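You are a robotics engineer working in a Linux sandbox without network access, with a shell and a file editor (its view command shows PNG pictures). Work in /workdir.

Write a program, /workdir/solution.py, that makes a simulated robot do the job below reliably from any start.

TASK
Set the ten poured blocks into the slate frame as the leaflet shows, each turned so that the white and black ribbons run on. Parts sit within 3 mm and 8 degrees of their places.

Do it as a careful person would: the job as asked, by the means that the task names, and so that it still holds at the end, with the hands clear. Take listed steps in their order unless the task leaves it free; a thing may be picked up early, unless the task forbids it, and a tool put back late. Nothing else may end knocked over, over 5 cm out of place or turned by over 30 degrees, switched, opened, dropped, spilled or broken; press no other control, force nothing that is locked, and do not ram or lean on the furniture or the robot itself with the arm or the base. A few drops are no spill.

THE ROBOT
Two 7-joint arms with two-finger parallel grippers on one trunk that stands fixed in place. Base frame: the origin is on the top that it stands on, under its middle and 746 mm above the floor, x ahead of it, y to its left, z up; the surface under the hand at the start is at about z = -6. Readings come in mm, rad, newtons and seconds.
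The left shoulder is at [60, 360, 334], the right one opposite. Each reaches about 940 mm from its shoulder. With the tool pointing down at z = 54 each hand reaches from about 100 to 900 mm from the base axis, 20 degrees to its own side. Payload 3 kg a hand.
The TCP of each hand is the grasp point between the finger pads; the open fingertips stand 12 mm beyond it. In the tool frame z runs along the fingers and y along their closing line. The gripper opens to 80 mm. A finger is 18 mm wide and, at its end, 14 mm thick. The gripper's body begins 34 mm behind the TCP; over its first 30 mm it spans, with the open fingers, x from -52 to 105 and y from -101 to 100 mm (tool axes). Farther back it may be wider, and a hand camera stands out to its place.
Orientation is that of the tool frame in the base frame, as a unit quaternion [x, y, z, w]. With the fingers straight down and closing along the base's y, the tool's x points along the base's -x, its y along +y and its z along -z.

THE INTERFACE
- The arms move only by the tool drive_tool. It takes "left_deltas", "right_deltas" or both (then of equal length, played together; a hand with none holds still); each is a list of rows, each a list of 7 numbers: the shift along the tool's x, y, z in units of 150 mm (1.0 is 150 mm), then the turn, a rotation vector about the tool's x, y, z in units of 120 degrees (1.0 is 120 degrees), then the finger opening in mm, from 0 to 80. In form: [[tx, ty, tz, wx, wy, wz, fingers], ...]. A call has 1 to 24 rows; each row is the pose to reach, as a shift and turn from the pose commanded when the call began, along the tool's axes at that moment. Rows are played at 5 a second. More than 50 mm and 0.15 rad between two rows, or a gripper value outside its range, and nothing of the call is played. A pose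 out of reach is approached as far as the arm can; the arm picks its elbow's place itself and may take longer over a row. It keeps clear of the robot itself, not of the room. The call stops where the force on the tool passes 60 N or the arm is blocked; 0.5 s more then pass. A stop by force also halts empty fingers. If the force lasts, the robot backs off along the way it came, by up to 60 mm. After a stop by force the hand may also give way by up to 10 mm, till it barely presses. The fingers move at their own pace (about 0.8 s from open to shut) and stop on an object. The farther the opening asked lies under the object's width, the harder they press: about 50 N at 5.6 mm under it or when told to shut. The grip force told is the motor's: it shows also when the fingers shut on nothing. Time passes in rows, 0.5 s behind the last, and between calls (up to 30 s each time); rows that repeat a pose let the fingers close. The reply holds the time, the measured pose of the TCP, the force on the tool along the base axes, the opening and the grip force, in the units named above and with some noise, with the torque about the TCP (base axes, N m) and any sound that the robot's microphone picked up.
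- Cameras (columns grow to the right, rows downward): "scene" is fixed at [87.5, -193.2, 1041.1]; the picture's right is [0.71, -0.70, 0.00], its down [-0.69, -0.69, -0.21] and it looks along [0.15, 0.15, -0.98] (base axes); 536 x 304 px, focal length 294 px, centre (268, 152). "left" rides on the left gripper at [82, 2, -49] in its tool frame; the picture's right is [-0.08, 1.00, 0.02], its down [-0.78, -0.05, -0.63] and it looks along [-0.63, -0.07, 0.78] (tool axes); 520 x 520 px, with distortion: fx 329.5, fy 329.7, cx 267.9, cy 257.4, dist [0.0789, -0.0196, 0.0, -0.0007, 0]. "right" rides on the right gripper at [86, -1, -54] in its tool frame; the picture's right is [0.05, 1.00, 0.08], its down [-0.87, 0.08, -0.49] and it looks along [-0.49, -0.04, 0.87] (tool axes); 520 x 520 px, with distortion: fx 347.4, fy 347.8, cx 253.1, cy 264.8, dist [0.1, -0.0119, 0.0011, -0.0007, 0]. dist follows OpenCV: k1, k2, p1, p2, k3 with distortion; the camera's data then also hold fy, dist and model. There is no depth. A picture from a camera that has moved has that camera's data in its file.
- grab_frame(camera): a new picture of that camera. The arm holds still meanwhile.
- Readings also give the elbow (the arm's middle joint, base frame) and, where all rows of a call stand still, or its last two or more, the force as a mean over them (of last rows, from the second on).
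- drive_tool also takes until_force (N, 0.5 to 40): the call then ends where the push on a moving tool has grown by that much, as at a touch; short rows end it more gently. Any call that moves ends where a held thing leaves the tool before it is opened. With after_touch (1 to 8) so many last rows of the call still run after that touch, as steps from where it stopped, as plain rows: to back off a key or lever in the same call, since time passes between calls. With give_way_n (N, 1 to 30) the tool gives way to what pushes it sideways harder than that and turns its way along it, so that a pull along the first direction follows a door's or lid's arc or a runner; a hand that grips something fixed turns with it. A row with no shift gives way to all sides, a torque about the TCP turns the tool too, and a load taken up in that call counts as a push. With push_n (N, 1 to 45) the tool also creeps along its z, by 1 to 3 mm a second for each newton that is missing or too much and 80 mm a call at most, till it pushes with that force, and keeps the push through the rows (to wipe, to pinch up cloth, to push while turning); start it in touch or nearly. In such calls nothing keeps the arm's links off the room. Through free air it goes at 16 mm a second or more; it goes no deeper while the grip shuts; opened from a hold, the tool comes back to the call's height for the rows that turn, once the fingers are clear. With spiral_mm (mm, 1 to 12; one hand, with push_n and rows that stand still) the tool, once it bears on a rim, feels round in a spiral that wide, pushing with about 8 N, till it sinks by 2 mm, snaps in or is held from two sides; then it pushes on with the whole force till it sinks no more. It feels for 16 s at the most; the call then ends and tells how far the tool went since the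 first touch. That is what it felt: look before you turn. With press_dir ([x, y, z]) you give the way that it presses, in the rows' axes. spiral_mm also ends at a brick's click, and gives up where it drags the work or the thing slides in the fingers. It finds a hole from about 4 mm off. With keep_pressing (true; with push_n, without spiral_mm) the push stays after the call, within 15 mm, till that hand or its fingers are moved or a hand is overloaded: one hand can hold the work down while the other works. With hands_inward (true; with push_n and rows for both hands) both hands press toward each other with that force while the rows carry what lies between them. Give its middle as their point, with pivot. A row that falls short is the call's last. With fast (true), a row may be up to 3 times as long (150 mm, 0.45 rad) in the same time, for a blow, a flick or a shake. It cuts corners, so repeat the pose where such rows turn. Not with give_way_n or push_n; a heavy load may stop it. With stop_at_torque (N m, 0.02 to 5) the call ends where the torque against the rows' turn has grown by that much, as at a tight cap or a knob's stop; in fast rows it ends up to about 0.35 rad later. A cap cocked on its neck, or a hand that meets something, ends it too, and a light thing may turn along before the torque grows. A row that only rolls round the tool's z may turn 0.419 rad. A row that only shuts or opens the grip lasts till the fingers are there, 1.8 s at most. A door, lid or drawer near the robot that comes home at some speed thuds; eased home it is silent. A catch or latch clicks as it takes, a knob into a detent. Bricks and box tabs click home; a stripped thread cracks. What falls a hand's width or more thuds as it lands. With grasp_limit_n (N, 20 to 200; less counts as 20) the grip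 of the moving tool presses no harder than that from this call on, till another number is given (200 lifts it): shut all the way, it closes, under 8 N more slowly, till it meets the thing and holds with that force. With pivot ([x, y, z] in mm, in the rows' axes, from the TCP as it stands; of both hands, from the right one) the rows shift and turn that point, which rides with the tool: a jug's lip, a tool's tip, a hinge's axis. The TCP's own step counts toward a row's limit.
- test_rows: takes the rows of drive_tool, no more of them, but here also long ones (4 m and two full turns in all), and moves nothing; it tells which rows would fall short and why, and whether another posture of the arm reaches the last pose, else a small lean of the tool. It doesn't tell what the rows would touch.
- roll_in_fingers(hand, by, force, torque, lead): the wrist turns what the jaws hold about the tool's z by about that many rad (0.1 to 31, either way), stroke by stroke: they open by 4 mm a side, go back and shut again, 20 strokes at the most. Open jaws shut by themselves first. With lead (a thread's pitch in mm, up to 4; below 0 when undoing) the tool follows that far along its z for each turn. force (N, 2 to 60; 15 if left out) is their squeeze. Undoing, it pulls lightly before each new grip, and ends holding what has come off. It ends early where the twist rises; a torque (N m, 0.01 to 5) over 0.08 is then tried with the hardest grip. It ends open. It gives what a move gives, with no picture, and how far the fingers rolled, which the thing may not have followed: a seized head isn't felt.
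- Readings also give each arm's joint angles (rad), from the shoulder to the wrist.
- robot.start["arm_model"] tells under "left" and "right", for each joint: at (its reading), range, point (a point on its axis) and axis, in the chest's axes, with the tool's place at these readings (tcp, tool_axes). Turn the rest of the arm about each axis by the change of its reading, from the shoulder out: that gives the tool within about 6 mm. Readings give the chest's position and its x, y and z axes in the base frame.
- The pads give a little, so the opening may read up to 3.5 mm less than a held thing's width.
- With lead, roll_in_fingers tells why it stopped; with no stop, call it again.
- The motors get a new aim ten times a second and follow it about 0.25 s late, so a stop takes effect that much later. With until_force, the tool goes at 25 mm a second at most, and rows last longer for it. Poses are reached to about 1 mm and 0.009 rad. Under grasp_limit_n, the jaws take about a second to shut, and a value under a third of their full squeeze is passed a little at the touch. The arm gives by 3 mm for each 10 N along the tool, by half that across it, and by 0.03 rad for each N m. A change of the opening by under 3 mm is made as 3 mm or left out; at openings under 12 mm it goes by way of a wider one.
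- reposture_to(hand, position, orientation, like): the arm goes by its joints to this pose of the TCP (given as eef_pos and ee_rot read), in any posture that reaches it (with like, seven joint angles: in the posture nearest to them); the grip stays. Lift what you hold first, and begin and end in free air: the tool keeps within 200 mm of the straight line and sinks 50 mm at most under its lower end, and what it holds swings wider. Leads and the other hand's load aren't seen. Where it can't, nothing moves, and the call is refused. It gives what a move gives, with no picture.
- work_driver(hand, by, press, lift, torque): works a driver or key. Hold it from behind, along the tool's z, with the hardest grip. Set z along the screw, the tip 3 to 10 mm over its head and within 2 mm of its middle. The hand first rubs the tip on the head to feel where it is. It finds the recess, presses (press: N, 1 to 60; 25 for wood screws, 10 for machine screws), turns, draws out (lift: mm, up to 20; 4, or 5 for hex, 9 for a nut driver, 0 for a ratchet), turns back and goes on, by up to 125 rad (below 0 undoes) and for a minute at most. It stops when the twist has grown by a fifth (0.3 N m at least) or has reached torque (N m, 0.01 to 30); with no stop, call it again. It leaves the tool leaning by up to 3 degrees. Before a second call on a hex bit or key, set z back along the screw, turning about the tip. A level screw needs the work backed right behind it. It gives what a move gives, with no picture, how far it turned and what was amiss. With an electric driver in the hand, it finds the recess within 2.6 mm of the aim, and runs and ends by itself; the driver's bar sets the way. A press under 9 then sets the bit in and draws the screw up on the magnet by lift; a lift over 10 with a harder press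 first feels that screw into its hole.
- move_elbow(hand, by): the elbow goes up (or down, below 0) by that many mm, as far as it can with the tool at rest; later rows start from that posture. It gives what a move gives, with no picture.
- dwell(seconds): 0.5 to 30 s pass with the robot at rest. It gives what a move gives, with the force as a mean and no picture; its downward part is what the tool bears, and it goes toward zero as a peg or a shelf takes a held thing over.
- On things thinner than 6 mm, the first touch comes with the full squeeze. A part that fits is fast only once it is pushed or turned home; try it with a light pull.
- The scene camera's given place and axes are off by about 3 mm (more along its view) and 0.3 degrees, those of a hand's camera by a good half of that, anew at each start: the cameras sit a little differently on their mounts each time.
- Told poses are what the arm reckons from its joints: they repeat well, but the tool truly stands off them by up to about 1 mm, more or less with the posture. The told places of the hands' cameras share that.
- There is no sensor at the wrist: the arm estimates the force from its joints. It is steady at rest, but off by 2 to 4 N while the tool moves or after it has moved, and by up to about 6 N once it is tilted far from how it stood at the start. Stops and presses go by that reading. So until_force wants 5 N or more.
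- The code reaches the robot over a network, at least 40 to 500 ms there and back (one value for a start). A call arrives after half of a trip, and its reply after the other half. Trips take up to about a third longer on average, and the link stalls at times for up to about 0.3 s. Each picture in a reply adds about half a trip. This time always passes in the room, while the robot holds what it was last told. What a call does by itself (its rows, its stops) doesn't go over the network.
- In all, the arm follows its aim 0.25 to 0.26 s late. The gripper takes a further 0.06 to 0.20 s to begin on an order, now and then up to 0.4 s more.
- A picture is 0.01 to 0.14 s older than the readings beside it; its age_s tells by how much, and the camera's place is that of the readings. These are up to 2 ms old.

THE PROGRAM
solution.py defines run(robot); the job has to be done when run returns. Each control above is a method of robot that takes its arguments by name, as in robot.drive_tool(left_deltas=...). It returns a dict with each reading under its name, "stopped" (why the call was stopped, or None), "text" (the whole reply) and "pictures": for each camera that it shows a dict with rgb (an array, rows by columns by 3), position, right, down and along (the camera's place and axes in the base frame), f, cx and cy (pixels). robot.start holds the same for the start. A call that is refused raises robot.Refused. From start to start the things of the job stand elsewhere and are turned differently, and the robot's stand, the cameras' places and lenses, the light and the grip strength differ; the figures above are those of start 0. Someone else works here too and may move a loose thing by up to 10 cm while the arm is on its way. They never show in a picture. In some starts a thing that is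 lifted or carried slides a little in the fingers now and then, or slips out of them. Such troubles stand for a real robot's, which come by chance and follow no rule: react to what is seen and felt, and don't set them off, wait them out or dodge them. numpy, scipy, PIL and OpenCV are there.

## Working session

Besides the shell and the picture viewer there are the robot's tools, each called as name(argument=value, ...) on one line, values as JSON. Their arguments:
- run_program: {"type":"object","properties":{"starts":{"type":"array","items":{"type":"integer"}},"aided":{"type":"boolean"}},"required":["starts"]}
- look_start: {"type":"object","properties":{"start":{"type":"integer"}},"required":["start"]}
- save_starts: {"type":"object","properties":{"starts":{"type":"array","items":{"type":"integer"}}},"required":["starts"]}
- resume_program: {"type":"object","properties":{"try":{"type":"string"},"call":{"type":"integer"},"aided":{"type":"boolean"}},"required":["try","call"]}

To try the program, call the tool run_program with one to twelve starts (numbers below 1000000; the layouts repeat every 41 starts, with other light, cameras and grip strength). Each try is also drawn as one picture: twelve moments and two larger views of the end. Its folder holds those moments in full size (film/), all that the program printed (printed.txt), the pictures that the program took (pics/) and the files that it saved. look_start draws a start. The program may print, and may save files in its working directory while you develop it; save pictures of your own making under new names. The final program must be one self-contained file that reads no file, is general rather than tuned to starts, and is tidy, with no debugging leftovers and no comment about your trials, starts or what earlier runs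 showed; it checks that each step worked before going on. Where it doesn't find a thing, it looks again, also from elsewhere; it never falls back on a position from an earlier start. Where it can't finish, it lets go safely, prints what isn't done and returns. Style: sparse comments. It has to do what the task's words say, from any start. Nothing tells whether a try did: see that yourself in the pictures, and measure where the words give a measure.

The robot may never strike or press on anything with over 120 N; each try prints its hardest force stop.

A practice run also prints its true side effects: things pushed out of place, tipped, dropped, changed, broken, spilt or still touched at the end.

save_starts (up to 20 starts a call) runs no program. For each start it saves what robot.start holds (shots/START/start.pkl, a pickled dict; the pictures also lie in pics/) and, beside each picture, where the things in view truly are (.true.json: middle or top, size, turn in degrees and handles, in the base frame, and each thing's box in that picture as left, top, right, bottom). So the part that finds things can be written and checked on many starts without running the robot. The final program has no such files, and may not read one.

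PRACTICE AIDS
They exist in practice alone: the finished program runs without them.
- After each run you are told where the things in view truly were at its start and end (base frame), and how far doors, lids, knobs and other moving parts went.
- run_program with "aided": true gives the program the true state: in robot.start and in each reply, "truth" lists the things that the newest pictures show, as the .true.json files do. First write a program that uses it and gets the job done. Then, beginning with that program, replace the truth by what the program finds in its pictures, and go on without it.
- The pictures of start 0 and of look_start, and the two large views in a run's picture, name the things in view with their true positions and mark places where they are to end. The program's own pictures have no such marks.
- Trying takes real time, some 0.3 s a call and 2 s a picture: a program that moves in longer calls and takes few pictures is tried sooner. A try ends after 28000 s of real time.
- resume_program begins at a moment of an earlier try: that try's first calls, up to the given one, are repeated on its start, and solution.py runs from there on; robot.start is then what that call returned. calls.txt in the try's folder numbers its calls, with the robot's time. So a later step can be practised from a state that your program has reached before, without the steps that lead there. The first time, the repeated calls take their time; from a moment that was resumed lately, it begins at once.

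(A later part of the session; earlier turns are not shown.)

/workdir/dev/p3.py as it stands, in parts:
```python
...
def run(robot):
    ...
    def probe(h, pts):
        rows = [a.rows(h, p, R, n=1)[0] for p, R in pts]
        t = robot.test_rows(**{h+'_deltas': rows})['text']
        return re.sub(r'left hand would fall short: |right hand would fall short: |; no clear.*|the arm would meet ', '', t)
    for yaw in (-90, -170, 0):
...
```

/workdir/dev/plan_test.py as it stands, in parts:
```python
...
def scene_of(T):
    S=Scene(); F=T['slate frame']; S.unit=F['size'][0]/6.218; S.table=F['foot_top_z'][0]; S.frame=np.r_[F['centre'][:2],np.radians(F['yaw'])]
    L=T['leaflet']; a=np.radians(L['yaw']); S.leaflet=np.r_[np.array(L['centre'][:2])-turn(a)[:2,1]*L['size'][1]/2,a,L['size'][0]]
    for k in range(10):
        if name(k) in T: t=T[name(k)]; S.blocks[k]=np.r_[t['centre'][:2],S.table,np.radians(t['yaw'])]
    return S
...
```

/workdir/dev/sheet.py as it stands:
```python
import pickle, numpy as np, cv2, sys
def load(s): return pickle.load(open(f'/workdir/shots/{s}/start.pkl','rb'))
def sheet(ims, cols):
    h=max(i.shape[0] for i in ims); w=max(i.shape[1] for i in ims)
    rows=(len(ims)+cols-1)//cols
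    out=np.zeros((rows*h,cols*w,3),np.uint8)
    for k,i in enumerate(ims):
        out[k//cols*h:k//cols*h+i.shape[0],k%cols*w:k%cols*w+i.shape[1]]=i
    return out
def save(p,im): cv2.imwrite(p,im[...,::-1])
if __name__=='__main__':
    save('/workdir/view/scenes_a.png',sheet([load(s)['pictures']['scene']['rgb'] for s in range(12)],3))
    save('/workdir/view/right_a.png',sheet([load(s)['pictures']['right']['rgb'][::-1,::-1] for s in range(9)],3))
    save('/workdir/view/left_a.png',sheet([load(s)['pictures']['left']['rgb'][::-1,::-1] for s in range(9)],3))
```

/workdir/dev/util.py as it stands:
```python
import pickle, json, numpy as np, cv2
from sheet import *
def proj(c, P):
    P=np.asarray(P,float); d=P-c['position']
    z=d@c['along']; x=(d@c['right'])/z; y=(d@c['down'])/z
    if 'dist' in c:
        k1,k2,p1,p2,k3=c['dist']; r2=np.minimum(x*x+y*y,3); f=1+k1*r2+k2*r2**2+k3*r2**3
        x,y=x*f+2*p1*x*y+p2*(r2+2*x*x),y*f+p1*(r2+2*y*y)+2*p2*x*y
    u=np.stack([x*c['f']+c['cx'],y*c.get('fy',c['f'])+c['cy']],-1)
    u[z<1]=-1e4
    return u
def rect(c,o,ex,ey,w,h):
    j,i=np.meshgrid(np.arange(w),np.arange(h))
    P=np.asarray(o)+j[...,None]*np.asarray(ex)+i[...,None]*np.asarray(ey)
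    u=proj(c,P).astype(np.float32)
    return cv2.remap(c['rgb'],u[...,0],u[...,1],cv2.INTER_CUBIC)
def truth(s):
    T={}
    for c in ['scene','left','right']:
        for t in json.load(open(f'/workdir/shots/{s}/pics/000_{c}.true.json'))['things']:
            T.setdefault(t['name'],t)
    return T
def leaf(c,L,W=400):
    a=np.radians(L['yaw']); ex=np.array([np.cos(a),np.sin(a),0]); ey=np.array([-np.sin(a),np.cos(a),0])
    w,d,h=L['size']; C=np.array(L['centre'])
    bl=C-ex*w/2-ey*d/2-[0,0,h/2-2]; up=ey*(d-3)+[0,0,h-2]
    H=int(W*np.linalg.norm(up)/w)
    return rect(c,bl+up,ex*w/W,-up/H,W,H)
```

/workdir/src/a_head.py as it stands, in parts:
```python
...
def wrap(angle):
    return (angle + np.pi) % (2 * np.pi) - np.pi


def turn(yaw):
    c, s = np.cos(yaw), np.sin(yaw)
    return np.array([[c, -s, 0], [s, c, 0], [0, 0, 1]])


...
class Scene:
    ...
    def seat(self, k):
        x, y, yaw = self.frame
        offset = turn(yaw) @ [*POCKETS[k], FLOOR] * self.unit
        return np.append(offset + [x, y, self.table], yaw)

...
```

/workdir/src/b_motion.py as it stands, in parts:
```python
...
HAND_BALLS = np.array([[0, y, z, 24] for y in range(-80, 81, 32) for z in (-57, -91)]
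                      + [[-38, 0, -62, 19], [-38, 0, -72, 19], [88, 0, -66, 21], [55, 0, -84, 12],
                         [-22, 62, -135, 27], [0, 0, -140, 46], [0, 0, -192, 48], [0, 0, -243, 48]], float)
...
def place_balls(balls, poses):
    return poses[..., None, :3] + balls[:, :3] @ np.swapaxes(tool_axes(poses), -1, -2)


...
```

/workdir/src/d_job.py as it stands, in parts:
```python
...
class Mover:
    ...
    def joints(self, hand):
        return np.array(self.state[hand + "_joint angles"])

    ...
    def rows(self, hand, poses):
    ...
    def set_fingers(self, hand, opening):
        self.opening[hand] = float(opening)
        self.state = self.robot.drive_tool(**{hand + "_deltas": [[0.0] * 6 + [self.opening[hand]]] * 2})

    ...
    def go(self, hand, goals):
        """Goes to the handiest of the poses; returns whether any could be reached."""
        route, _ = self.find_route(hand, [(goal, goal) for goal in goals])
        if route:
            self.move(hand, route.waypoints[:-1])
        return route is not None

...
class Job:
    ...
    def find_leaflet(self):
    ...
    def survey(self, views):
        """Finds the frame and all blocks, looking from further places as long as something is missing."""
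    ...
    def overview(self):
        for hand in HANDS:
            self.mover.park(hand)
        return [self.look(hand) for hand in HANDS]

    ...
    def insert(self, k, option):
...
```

```bash
cd /workdir && for s in 34 1; do echo == $s; sed -e 's/the arm would meet//; s/; no clear.*//; s/row [0-9, ]*(row//; s/short by//' runs/011_start$s/printed.txt | cut -c1-150; done
```

```text
== 34
right 0 0 yaw -3.11 cost 28 gap 23 hand 1 [ 0.8  1.   0.7  1.7 -0.8  0.8 -1.3] 7   6:  the robot's body;  44.0 mm and 0.175 rad
right 0 -0.2 yaw -3.11 cost 28 gap 27 hand 1 [ 0.8  1.   0.6  1.7 -0.5  0.8 -1.6] 7   6:  the robot's body;  31.0 mm and 0.122 rad
right 0 -0.35 yaw -3.11 cost 28 gap 28 hand 2 [ 0.8  1.   0.6  1.6 -0.2  0.8 -1.8] 7   6:  the robot's body;  19.0 mm and 0.07 rad
right 1 0 yaw -1.54 cost 67 gap -6 hand 0 [ 1.   0.9  0.5  1.7 -0.6  0.7 -3. ] 7   6:  the robot's body;  94.0 mm and 0.785 rad
right 1 0.15 yaw -1.54 cost 57 gap 4 hand 1 [ 0.8  0.9  0.6  1.8 -0.8  0.5 -2.9] 7   6:  the robot's body;  86.0 mm and 0.611 rad
right 1 0.3 yaw -1.54 cost 47 gap 12 hand 2 [ 1.   0.8  0.4  1.9 -0.7  0.2 -2.9] 7   6:  the robot's body;  60.0 mm and 0.227 rad
right 1 0.5 yaw -1.54 cost 42 gap 16 hand 2 [ 0.7  1.   0.6  1.8 -1.6  0.2 -2.3] 7   6:  the robot's body;  68.0 mm and 0.401 rad
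right 1 0.7 yaw -1.54 cost 43 gap 17 hand 2 [ 0.7  1.   0.7  1.8 -2.3  0.1 -1.6] 7   6:  the robot's body;  50.0 mm and 0.332 rad
right 2 0 yaw 0.03 cost 53 gap -4 hand 1 [ 0.9  0.9  0.6  1.7 -0.7  0.8  1.8] 6   5:  the robot's body;  56.0 mm and 0.017 rad
right 2 0.3 yaw 0.03 cost 38 gap 5 hand 2 [ 0.8  1.   0.6  1.6 -0.3  0.8  1.4] 5   4:  the robot's body;  10.0 mm and 0.0 rad
right 2 0.5 yaw 0.03 cost 22 gap 20 hand 2 [ 0.7  1.   0.7  1.6 -0.2  0.9  1.3] 4   3:  the robot's body;  12.0 mm and 0.0 rad
right 2 0.7 yaw 0.03 cost 21 gap 30 hand 2 [0.7 1.1 0.7 1.5 0.  1.  1.1] 4   3:  the robot's body;  12.0 mm and 0.0 rad
right 3 -0.2 yaw 1.61 cost 40 gap 6 hand 1 [ 0.7  1.   0.7  1.8 -1.   0.6  0.4] 6   5:  the robot's body;  60.0 mm and 0.367 rad
right 3 -0.35 yaw 1.61 cost 42 gap 15 hand 2 [ 1.2  0.8  0.2  2.  -0.3  0.1 -0. ] 8   7:  the robot's body;  40.0 mm and 0.0 rad
right 0 -0.2 yaw -3.11 cost 42 gap 9 hand 13 [ 0.9  1.1  0.7  1.4 -0.5  0.9 -1.6] 7   6:  the robot's body;  35.0 mm and 0.157 rad
right 0 -0.35 yaw -3.11 cost 29 gap 21 hand 13 [ 0.9  1.1  0.7  1.3 -0.3  1.  -1.7] 7   6:  the robot's body;  23.0 mm and 0.087 rad
right 2 0.7 yaw 0.03 cost 32 gap 10 hand 14 [ 0.8  1.2  0.7  1.2 -0.   1.2  1.2] 4   3:  the robot's body;  19.0 mm and 0.017 rad
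== 1
left 0 -0.2 yaw -2.39 cost 28 gap 25 hand 9 [ 1.   0.8  0.4  2.  -0.3  0.3 -0.7] 4   3:  the other arm;  33.0 mm and 0.105 rad
left 0 -0.35 yaw -2.39 cost 18 gap 26 hand 10 [ 1.   0.8  0.5  2.1 -0.   0.2 -1.1] 4   3:  the robot's body;  21.0 mm and 0.07 rad
left 1 -0.35 yaw -0.82 cost 43 gap -5 hand 1 [ 1.   0.8  0.4  2.  -1.4  0.5  1.8] 4   3:  the robot's body;  73.0 mm and 0.105 rad
left 2 0.3 yaw 0.75 cost 85 gap -5 hand 1 [1.1 0.7 0.4 2.1 0.  0.2 2.1] 4   3:  the robot's body;  21.0 mm and 0.035 rad
left 2 0.5 yaw 0.75 cost 29 gap 9 hand 10 [0.9 0.8 0.6 2.1 0.5 0.1 1.5] 4   3:  the other arm;  7.0 mm and 0.017 rad
left 2 0.7 yaw 0.75 cost 17 gap 27 hand 8 [0.8 0.8 0.7 2.  1.1 0.2 0.9] 4   3:  the other arm;  22.0 mm and 0.035 rad
left 3 0.3 yaw 2.32 cost 55 gap -5 hand 1 [ 1.2  0.7  0.2  2.  -1.1  0.3 -1.6] 6   5:  the other arm;  159.0 mm and 0.593 rad
left 3 0.5 yaw 2.32 cost 52 gap -3 hand 3 [ 1.1  0.7  0.4  2.  -1.6  0.5 -1.1] 7   6:  the robot's body;  88.0 mm and 0.454 rad
left 3 0.7 yaw 2.32 cost 52 gap -2 hand 4 [ 1.1  0.7  0.5  2.  -2.   0.7 -0.8] 6   4:  the robot's body;  124.0 mm and 0.681 rad
right 2 0.7 yaw 0.75 cost 50 gap 27 hand 8 [-0.8 -0.6  2.2  2.9  1.1  1.  -0.6] 5   4:  the robot's body;  56.0 mm and 0.017 rad
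left 0 0 yaw 0.77 cost 77 gap 10 hand 16 [ 1.5  1.2 -0.2  1.1  0.2  0.9  2.1] 4   3:  the other arm;  156.0 mm and 0.227 rad
left 0 0.15 yaw 0.77 cost 60 gap 19 hand 21 [1.3 1.1 0.1 1.2 0.  0.8 2.1] 4   3:  the other arm;  122.0 mm and 0.175 rad
left 0 0.3 yaw 0.77 cost 37 gap 27 hand 21 [1.2 1.1 0.3 1.3 0.1 0.7 2. ] 5   4:  the other arm;  96.0 mm and 0.244 rad
left 0 0.5 yaw 0.77 cost 19 gap 34 hand 21 [1.1 1.1 0.4 1.4 0.3 0.5 1.7] 4   3:  the robot's body;  21.0 mm and 0.035 rad
left 0 0.7 yaw 0.77 cost 19 gap 35 hand 21 [1.  1.1 0.4 1.4 0.6 0.5 1.4] 4   3:  the robot's body;  17.0 mm and 0.017 rad
left 1 0 yaw 2.34 cost 29 gap 21 hand 20 [ 1.1  1.2  0.5  1.  -0.5  1.  -2.4] 7   6:  the other arm;  134.0 mm and 0.646 rad
left 1 0.15 yaw 2.34 cost 54 gap -0 hand 6 [ 1.1  1.1  0.5  1.2 -0.7  0.8 -2.2] 7   5:  the other arm;  39.0 mm and 0.175 rad
left 2 0 yaw -2.37 cost 29 gap 10 hand 16 [ 1.1  1.2  0.5  1.  -0.5  1.  -0.8] 4   3:  the other arm;  154.0 mm and 0.401 rad
left 2 0.15 yaw -2.37 cost 52 gap -2 hand 4 [ 1.2  1.3  0.4  0.8 -0.6  1.2 -0.8] 4   3:  the other arm;  177.0 mm and 0.471 rad
left 2 -0.2 yaw -2.37 cost 19 gap 22 hand 21 [ 1.   1.2  0.5  1.2 -0.4  0.8 -0.9] 4   3:  the other arm;  87.0 mm and 0.244 rad
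left 2 -0.35 yaw -2.37 cost 19 gap 30 hand 21 [ 0.9  1.1  0.5  1.3 -0.3  0.6 -1. ] 4   3:  the robot's body;  62.0 mm and 0.175 rad
left 3 0 yaw -0.80 cost 29 gap 11 hand 17 [ 1.2  1.2  0.4  1.  -0.4  1.   0.7] 4   3:  the other arm;  143.0 mm and 0.105 rad
left 3 0.15 yaw -0.80 cost 52 gap 15 hand 21 [ 1.2  1.4  0.4  0.7 -0.3  1.3  0.6] 4   3:  the other arm;  143.0 mm and 0.105 rad
left 3 -0.2 yaw -0.80 cost 37 gap 5 hand 11 [ 1.2  1.1  0.3  1.3 -0.6  0.7  0.9] 5   3:  the other arm;  51.0 mm and 0.07 rad
right 0 0.7 yaw 0.77 cost 62 gap 11 hand 21 [ 1.9 -0.5 -2.1  3.  -1.2  1.   0.3] 4   3:  the robot's body;  34.0 mm and 0.087 rad
right 3 0.7 yaw -0.80 cost 46 gap 49 hand 21 [-0.4  0.2 -0.   3.   0.4  0.7 -0. ] 4 OK
```

```bash
cd /workdir && cat > dev/probe1.py <<'EOF'

def run(robot):
    import re, pickle
    np.set_printoptions(suppress=True, precision=2, linewidth=150)
    job = Job(robot); job.overview(); job.eyes.find_leaflet([]); job.eyes.survey([], set())
    m = job.mover; hand = 'right'; out = []
    m.go(hand, [np.array([380, 0, 250, 0.8, 0])])
    base = m.arms['left'].base
    for opening in (80, 55):
      m.set_fingers(hand, opening)
      for z in ((15, 50, 100, 160) if opening == 80 else (15,)):
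        for phi in (-2.0, -1.57, -1.2, -0.8, -0.4, 0, 0.4):
            res = []
            for rel, lean in ((0, 0), (0, .35), (0, .7), (np.pi, 0), (np.pi, -.35), (np.pi / 2, 0), (-np.pi / 2, 0), (.8, .5), (-.8, .5)):
                yaw = 0.8 + wrap(phi + rel - 0.8)
                d = turn(phi)[:2, 0]
                rs = np.r_[260, 230 - 8 * np.arange(21)]
                poses = np.array([[380, 0, 250, yaw, lean]] + [[*(base + r * d), z, yaw, lean] for r in rs])
                poses[1, 2] = z + 60
                poses = np.vstack([[380, 0, 250, (0.8 + yaw) / 2, lean / 2], poses])
                t = robot.test_rows(**m.rows(hand, poses))['text']
                g = re.search(r'\(row (\d+): (.*?); short by ([\d.]+) mm and ([\d.]+) rad', t)
                row = int(g[1]) if g else 25
                r = rs[row - 3] + float(g[3]) if 3 <= row <= 24 else -1
                out.append((opening, z, phi, rel, yaw, lean, row, r, g and g[2], poses, m.joints(hand), m.joints('left')))
                res.append('%4.0f%s' % (r if row > 4 else -row, 'b' if 'body' in t else 'a' if 'other arm' in t else 'j'))
            print(opening, z, phi, ' '.join(res))
    pickle.dump(out, open('keep.pkl', 'wb'))
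EOF
cat src/a_head.py src/b_motion.py dev/aided_eyes.py src/d_job.py dev/probe1.py > solution.py
```

```text
(no output)
```

run_program(starts=[0], aided=true)

```text
start 0: the program ran to its end; ended at 41 s after 323 calls; force stops 0; side effects: none; picture: runs/012_start0/film.png
truly, at the start (base frame, mm): slate frame middle [359.0, 7.0, 2.0], turned -96.0 degrees; low purple block middle [353.0, 318.0, 2.0], turned -106.0 degrees; tall purple block middle [86.0, -169.0, 9.0], turned 106.0 degrees; tall blue block middle [495.0, 5.0, 9.0], turned -135.0 degrees; low blue block middle [237.0, -7.0, 2.0], turned 143.0 degrees; low green block middle [241.0, 128.0, 2.0], turned 9.0 degrees; tall green block middle [449.0, 333.0, 9.0], turned -112.0 degrees; tall yellow block middle [174.0, -270.0, 9.0], turned -21.0 degrees; low yellow block middle [413.0, -225.0, 2.0], turned -139.0 degrees; low red block middle [145.0, -51.0, 2.0], turned -16.0 degrees; tall red block middle [175.0, 262.0, 9.0], turned 53.0 degrees; leaflet middle [640.0, -27.0, 132.0], turned -95.0 degrees
truly, at the end (base frame, mm): slate frame middle [359.0, 7.0, 2.0], turned -96.0 degrees; low purple block middle [353.0, 318.0, 2.0], turned -106.0 degrees; tall purple block middle [86.0, -169.0, 9.0], turned 106.0 degrees; tall blue block middle [495.0, 5.0, 9.0], turned -135.0 degrees; low blue block middle [237.0, -7.0, 2.0], turned 143.0 degrees; low green block middle [241.0, 128.0, 2.0], turned 9.0 degrees; tall green block middle [449.0, 333.0, 9.0], turned -112.0 degrees; low yellow block middle [413.0, -225.0, 2.0], turned -139.0 degrees; low red block middle [145.0, -51.0, 2.0], turned -16.0 degrees; tall red block middle [175.0, 262.0, 9.0], turned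 53.0 degrees; leaflet middle [640.0, -27.0, 132.0], turned -95.0 degrees
80 15 -2.0   -3b   -3b   -3b   -3b   -3b   -3b   -3b   -3b   -3b
80 15 -1.57   -3b   -3b   -3b  154b   -3j   -3b  202b   -3b   -3b
80 15 -1.2  213b  183b  145b  156b  137b  208b  204b  147b   -3j
80 15 -0.8  214b  184b  147b  158b  139b  209b  206b  150b  151b
80 15 -0.4  214b  184b  147b  158b  139b  209b   -3b  151b  150b
80 15 0  213b  183b   -3j  156b  138b  208b   -3b   -3j  147b
80 15 0.4   -3j   -3j   -3j   -3j   -3j   -3j   -3a   -3j   -3j
80 50 -2.0   -3b   -3j   -3b   -3b   -3b   -3b   -3b   -3b   -3b
80 50 -1.57   -3b   -3b   -3b  169a   -3b   -4b  202b   -4b   -3b
80 50 -1.2  214b  182b  145b  156b  137b  208b  204b  150b   -3b
80 50 -0.8  214b  183b  146b  157b  139b  209b  206b  150b  150b
80 50 -0.4  214b  183b  146b  157b  139b  209b   -3b  150b  150b
80 50 0  213b  182b   -3j  156b  137b  208b   -3b   -3j  150b
80 50 0.4   -3j   -3j   -3j   -3j   -3j   -3j   -3a   -3j   -3j
80 100 -2.0   -3b   -3j   -3b   -3b   -3b   -3b   -3b   -3b   -3b
80 100 -1.57   -3b   -3b   -3b   -3b   -3b   -3b   -3b  148b   -3b
80 100 -1.2  227b  143a  112a  156a  110b  204b  204b  150b   -3j
80 100 -0.8  200b  144a  112a  157b  110b  206b  206b  150b  158a
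80 100 -0.4  200b  145a  112a  157b  110a  206b   -3b  149b  150b
80 100 0  199b  150a   -3j  157a  110b  204b   -3b   -3j  150b
80 100 0.4   -3j   -3j   -3j   -3j   -3j   -3j   -3j   -3j   -3j
80 160 -2.0   -3b   -3b   -3b   -3b   -3b   -3b   -3b   -3b   -3b
80 160 -1.57   -3b   -3b   -3b   -4b   -4b   -3b   -4b  142b   -3b
80 160 -1.2   -4b  123a  108a  157a  106b  164a  170a  143b   -3j
80 160 -0.8  173a  121a  104b  125a  107b  164a  164a  144b  182a
80 160 -0.4   -3a  129a  103a   -3a  116a   -3a   -3b   -3a  149b
80 160 0   -3a   -3a   -3j   -3a   -3a   -3a   -3a   -3a  144b
80 160 0.4   -3a   -3a   -3a   -3a   -3a   -3a   -3a   -3a   -3a
55 15 -2.0   -3b   -3b   -3b   -3b   -3b   -3b   -3b   -3b   -3b
55 15 -1.57   -3b   -3b   -3b  154b   -3j   -3b  202b   -3b   -3b
55 15 -1.2  213b  183b  145b  156b  137b  208b  204b  147b   -3j
55 15 -0.8  214b  184b  147b  158b  139b  209b  206b  150b  151b
55 15 -0.4  214b  184b  147b  158b  139b  209b   -3b  151b  150b
55 15 0  213b  183b   -3j  156b  138b  208b   -3b   -3j  147b
55 15 0.4   -3j   -3j   -3j   -3j   -3j   -3j   -3a   -3j   -3j
```

save_starts(starts=[42,75,83,116])

```text
shots/42: start.pkl, pics/000_scene.true.json, pics/000_right.true.json, pics/000_left.true.json
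shots/75: start.pkl, pics/000_scene.true.json, pics/000_right.true.json, pics/000_left.true.json
shots/83: start.pkl, pics/000_scene.true.json, pics/000_right.true.json, pics/000_left.true.json
shots/116: start.pkl, pics/000_scene.true.json, pics/000_right.true.json, pics/000_left.true.json
```

```bash
cd /workdir && cat > dev/radii.py <<'EOF'
import sys; sys.path.insert(0,'/workdir/dev')
from plan_test import *
B=np.array([[60,360],[60,-360]])
for s in list(range(40))+[42,83,75,116]:
    T=truth(s)
    if 'slate frame' not in T or 'leaflet' not in T: print(s,'no frame'); continue
    S=scene_of(T)
    r=lambda p: np.linalg.norm(B-p[:2],axis=1).min()
    rb=sorted(int(r(b)) for b in S.blocks.values()); rp=sorted(int(r(S.seat(k))) for k in range(10))
    if rb[0]<175 or rp[0]<200 or s>40: print(s,'n',len(rb),'blocks',rb[:3],'pockets',rp[:4],'frame',np.round(S.frame,2), 'unit %.1f'%S.unit)
for s in (1,42,83):
    S=scene_of(truth(s)); print(s,[(k,*np.round(b[:2]).astype(int).tolist(),int(np.degrees(b[3]))) for k,b in S.blocks.items()])
EOF
python dev/radii.py
```

```text
0 n 10 blocks [145, 151, 192] pockets [380, 384, 414, 414] frame [359.     7.    -1.68] unit 42.9
1 n 10 blocks [125, 144, 150] pockets [328, 364, 369, 370] frame [316.    31.    -1.61] unit 44.4
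5 n 10 blocks [164, 210, 259] pockets [329, 367, 369, 403] frame [354.    60.    -1.47] unit 44.9
6 n 10 blocks [158, 178, 218] pockets [327, 327, 336, 337] frame [350.   167.    -2.23] unit 47.6
7 n 10 blocks [135, 181, 273] pockets [339, 348, 365, 387] frame [416.   218.    -2.32] unit 44.2
10 n 10 blocks [129, 186, 260] pockets [308, 347, 355, 390] frame [339.    66.    -1.52] unit 49.9
14 n 10 blocks [227, 360, 388] pockets [190, 194, 241, 244] frame [331.   251.    -0.42] unit 43.4
15 n 10 blocks [127, 236, 334] pockets [395, 417, 443, 444] frame [477.   165.    -2.58] unit 44.1
24 n 10 blocks [151, 219, 222] pockets [272, 288, 311, 322] frame [238.   -71.     3.09] unit 43.7
26 n 10 blocks [148, 165, 238] pockets [317, 354, 355, 388] frame [320.   47.   -1.5] unit 42.6
28 n 10 blocks [173, 254, 256] pockets [392, 408, 431, 438] frame [399.     9.    -1.54] unit 49.4
30 n 10 blocks [164, 292, 310] pockets [329, 361, 376, 398] frame [348.    64.    -1.61] unit 46.2
32 n 10 blocks [150, 197, 211] pockets [378, 393, 417, 421] frame [397.    63.     1.29] unit 48.9
34 n 10 blocks [215, 224, 261] pockets [110, 130, 164, 177] frame [278.   330.    -3.11] unit 45.8
36 n 10 blocks [171, 208, 252] pockets [339, 370, 383, 405] frame [361.   -68.    -1.57] unit 44.1
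38 n 10 blocks [151, 188, 237] pockets [340, 369, 386, 387] frame [334.   -45.    -1.43] unit 44.7
39 n 10 blocks [162, 178, 274] pockets [365, 371, 422, 427] frame [412.   34.   -0.8] unit 48.2
42 n 9 blocks [125, 144, 184] pockets [328, 364, 369, 370] frame [316.    31.    -1.61] unit 44.4
83 n 10 blocks [125, 144, 150] pockets [328, 364, 369, 370] frame [316.    31.    -1.61] unit 44.4
75 n 10 blocks [215, 224, 261] pockets [110, 130, 164, 177] frame [278.   330.    -3.11] unit 45.8
116 n 10 blocks [215, 224, 261] pockets [110, 130, 164, 177] frame [278.   330.    -3.11] unit 45.8
1 [(0, 104, -243, -137), (1, 191, -230, -164), (2, 206, -395, 44), (3, 304, 367, 11), (4, 394, -236, 7), (5, 193, 138, -57), (6, 355, 273, 129), (7, 51, 216, -153), (8, 186, -33, 86), (9, 93, 31, -124)]
42 [(0, 104, -243, -137), (1, 191, -230, -164), (3, 304, 367, 11), (4, 394, -236, 7), (5, 193, 138, -57), (6, 355, 273, 129), (7, 51, 216, -153), (8, 186, -33, 86), (9, 93, 31, -124)]
83 [(0, 104, -243, -137), (1, 191, -230, -164), (2, 206, -395, 44), (3, 304, 367, 11), (4, 394, -236, 7), (5, 193, 138, -57), (6, 355, 273, 129), (7, 51, 216, -153), (8, 186, -33, 86), (9, 93, 31, -124)]
```

```bash
cd /workdir && cat > dev/keep.py <<'EOF'
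import sys; sys.path.insert(0,'/workdir/dev')
from plan_test import *
D=pickle.load(open('/workdir/runs/012_start0/keep.pkl','rb'))
base=np.array([60,360.])
for o,z,phi,rel,yaw,lean,row,r,why,poses,q,ql in D:
    if o==80 and phi==-0.8 and row>4:
        p=np.r_[base+r*turn(phi)[:2,0],z,yaw,lean]
        c=place_balls(HAND_BALLS,p); g=np.linalg.norm(c[:,:2]-base,axis=1)-HAND_BALLS[:,3]
        i=np.argsort(g)[:3]
        print(z,'rel %.1f lean %.2f r %.0f'%(rel,lean,r),why[-9:],'|',' '.join('ball%d z%.0f g%.0f;'%(j,c[j,2],g[j]) for j in i))
EOF
python dev/keep.py
```

```text
15 rel 0.0 lean 0.00 r 214 ot's body | ball14 z81 g105; ball15 z99 g147; ball18 z207 g166;
15 rel 0.0 lean 0.35 r 184 ot's body | ball14 z107 g103; ball15 z113 g149; ball6 z69 g180;
15 rel 0.0 lean 0.70 r 147 ot's body | ball14 z122 g101; ball15 z115 g147; ball6 z59 g160;
15 rel 3.1 lean 0.00 r 158 ot's body | ball12 z77 g101; ball13 z87 g101; ball18 z207 g110;
15 rel 3.1 lean -0.35 r 139 ot's body | ball12 z86 g106; ball13 z96 g109; ball4 z69 g135;
15 rel 1.6 lean 0.00 r 209 ot's body | ball10 z72 g105; ball11 z106 g105; ball16 z150 g122;
15 rel -1.6 lean 0.00 r 206 ot's body | ball0 z72 g102; ball1 z106 g102; ball2 z72 g134;
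15 rel 0.8 lean 0.50 r 150 ot's body | ball14 z115 g102; ball10 z65 g111; ball8 z65 g121;
15 rel -0.8 lean 0.50 r 151 ot's body | ball14 z115 g103; ball0 z65 g112; ball2 z65 g122;
50 rel 0.0 lean 0.00 r 214 ot's body | ball14 z116 g105; ball15 z134 g147; ball18 z242 g166;
50 rel 0.0 lean 0.35 r 183 ot's body | ball14 z142 g102; ball15 z148 g148; ball6 z104 g179;
50 rel 0.0 lean 0.70 r 146 ot's body | ball14 z157 g100; ball15 z150 g146; ball6 z94 g159;
50 rel 3.1 lean 0.00 r 157 ot's body | ball12 z112 g100; ball13 z122 g100; ball18 z242 g109;
50 rel 3.1 lean -0.35 r 139 ot's body | ball12 z121 g106; ball13 z131 g109; ball4 z104 g135;
50 rel 1.6 lean 0.00 r 209 ot's body | ball10 z107 g105; ball11 z141 g105; ball16 z185 g122;
50 rel -1.6 lean 0.00 r 206 ot's body | ball0 z107 g102; ball1 z141 g102; ball2 z107 g134;
50 rel 0.8 lean 0.50 r 150 ot's body | ball14 z150 g102; ball10 z100 g111; ball8 z100 g121;
50 rel -0.8 lean 0.50 r 150 ot's body | ball14 z150 g102; ball0 z100 g111; ball2 z100 g121;
100 rel 0.0 lean 0.00 r 200 ot's body | ball14 z166 g91; ball15 z184 g133; ball18 z292 g152;
100 rel 0.0 lean 0.35 r 144 other arm | ball14 z192 g63; ball15 z198 g109; ball6 z154 g140;
100 rel 0.0 lean 0.70 r 112 other arm | ball14 z207 g66; ball15 z200 g112; ball4 z144 g126;
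100 rel 3.1 lean 0.00 r 157 ot's body | ball12 z162 g100; ball13 z172 g100; ball18 z292 g109;
100 rel 3.1 lean -0.35 r 110 ot's body | ball12 z171 g77; ball13 z181 g80; ball6 z154 g107;
100 rel 1.6 lean 0.00 r 206 ot's body | ball10 z157 g102; ball11 z191 g102; ball16 z235 g119;
100 rel -1.6 lean 0.00 r 206 ot's body | ball0 z157 g102; ball1 z191 g102; ball2 z157 g134;
100 rel 0.8 lean 0.50 r 150 ot's body | ball14 z200 g102; ball10 z150 g111; ball8 z150 g121;
100 rel -0.8 lean 0.50 r 158 other arm | ball14 z200 g109; ball0 z150 g117; ball2 z150 g128;
160 rel 0.0 lean 0.00 r 173 other arm | ball14 z226 g64; ball15 z244 g106; ball18 z352 g125;
160 rel 0.0 lean 0.35 r 121 other arm | ball14 z252 g40; ball15 z258 g86; ball6 z214 g117;
160 rel 0.0 lean 0.70 r 104 ot's body | ball14 z267 g58; ball15 z260 g104; ball6 z204 g118;
160 rel 3.1 lean 0.00 r 125 other arm | ball12 z222 g68; ball13 z232 g68; ball18 z352 g77;
160 rel 3.1 lean -0.35 r 107 ot's body | ball12 z231 g74; ball13 z241 g77; ball6 z214 g104;
160 rel 1.6 lean 0.00 r 164 other arm | ball10 z217 g60; ball11 z251 g60; ball16 z295 g77;
160 rel -1.6 lean 0.00 r 164 other arm | ball0 z217 g60; ball1 z251 g60; ball2 z217 g92;
160 rel 0.8 lean 0.50 r 144 ot's body | ball14 z260 g96; ball10 z210 g106; ball8 z210 g115;
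160 rel -0.8 lean 0.50 r 182 other arm | ball14 z260 g133; ball0 z210 g138; ball2 z210 g151;
```

```bash
cd /workdir && cat > dev/s4.py <<'EOF'
import sys,glob; sys.path.insert(0,'/workdir/dev')
from sheet import *
def recs(run): return [pickle.load(open(f,'rb')) for f in sorted(glob.glob(f'/workdir/runs/{run}/v*.pkl'))]
if __name__=='__main__':
    R=recs(sys.argv[1])
    if len(sys.argv)==2:
        print(' '.join(f"{i}:{r['hand'][0]}:{r['by'][0][:6]}/{r['by'][1][:5]}{'' if r['k'] is None else r['k']}" for i,r in enumerate(R[:70])))
    else:
        cols=int(sys.argv[2]); sc=float(sys.argv[3])
        save('/workdir/view/t.png',sheet([cv2.resize(R[int(i)]['picture']['rgb'][::-1,::-1],None,fx=sc,fy=sc,interpolation=cv2.INTER_AREA) for i in sys.argv[4:]],cols))
EOF
python dev/s4.py 010_start6; python dev/s4.py 010_start6 4 0.75 0 1 2 3 4 5 6 7 8 9 10 11
```

```text
0:l:find_l/run 1:r:find_l/run 2:l:overvi/run 3:r:overvi/run 4:r:look_a/read_ 5:l:look_a/calib 6:l:look_a/calib 7:l:look_a/calib 8:l:look_a/calib 9:l:pick/advan8 10:l:insert/advan8 11:l:insert/advan8 12:l:pick/advan7 13:l:insert/advan7 14:l:insert/advan7 15:l:pick/advan4 16:l:insert/advan4 17:l:insert/advan4 18:r:look_a/calib 19:r:look_a/calib 20:r:look_a/calib 21:r:look_a/calib 22:r:pick/advan3 23:l:pick/advan3 24:l:insert/advan3 25:l:insert/advan3 26:l:pick/advan0 27:l:insert/advan0 28:l:insert/advan0 29:l:pick/advan9 30:l:insert/advan9 31:l:insert/advan9 32:l:pick/advan6 33:l:insert/advan6 34:l:insert/advan6 35:r:pick/advan5 36:r:insert/advan5 37:r:insert/advan5 38:r:pick/advan2 39:r:insert/advan2 40:r:insert/advan2 41:r:pick/advan1 42:l:pick/advan1 43:l:insert/advan1 44:l:insert/advan1 45:l:overvi/run 46:r:overvi/run
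```

View /workdir/view/t.png

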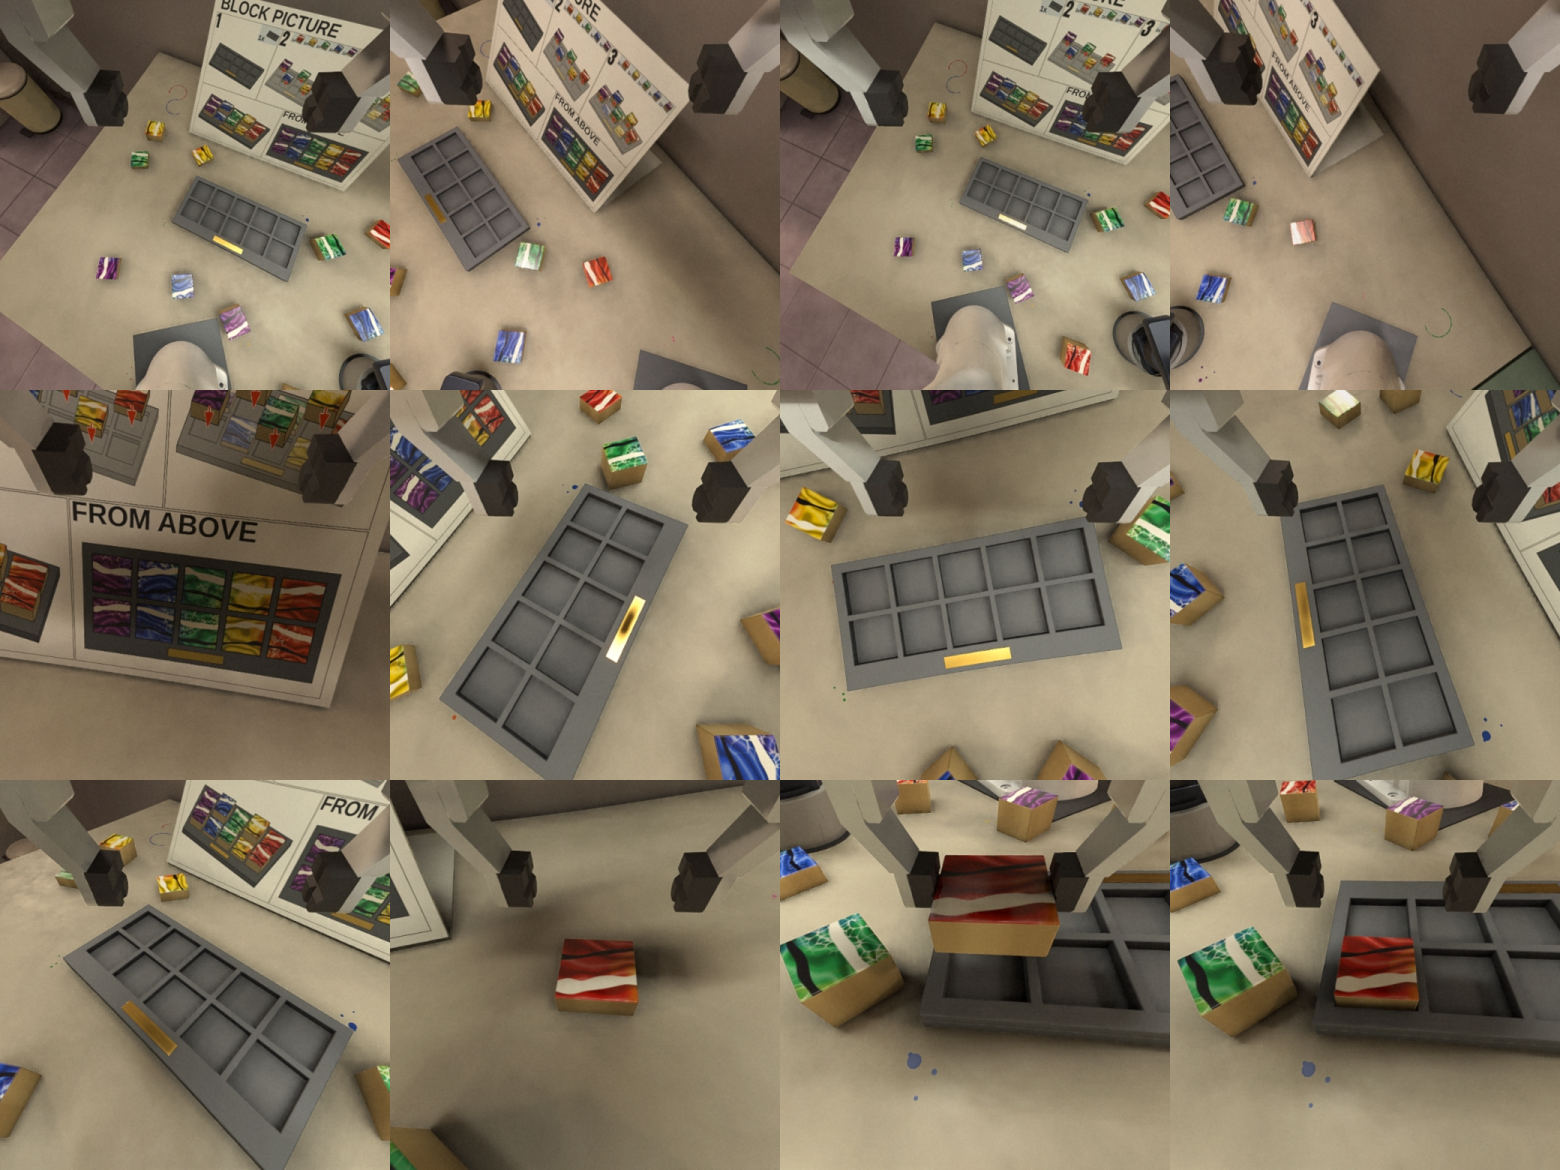

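```bash
cd /workdir && python dev/s4.py 010_start6 3 1 22 30 31 36 39 43
```

```text
(no output)
```

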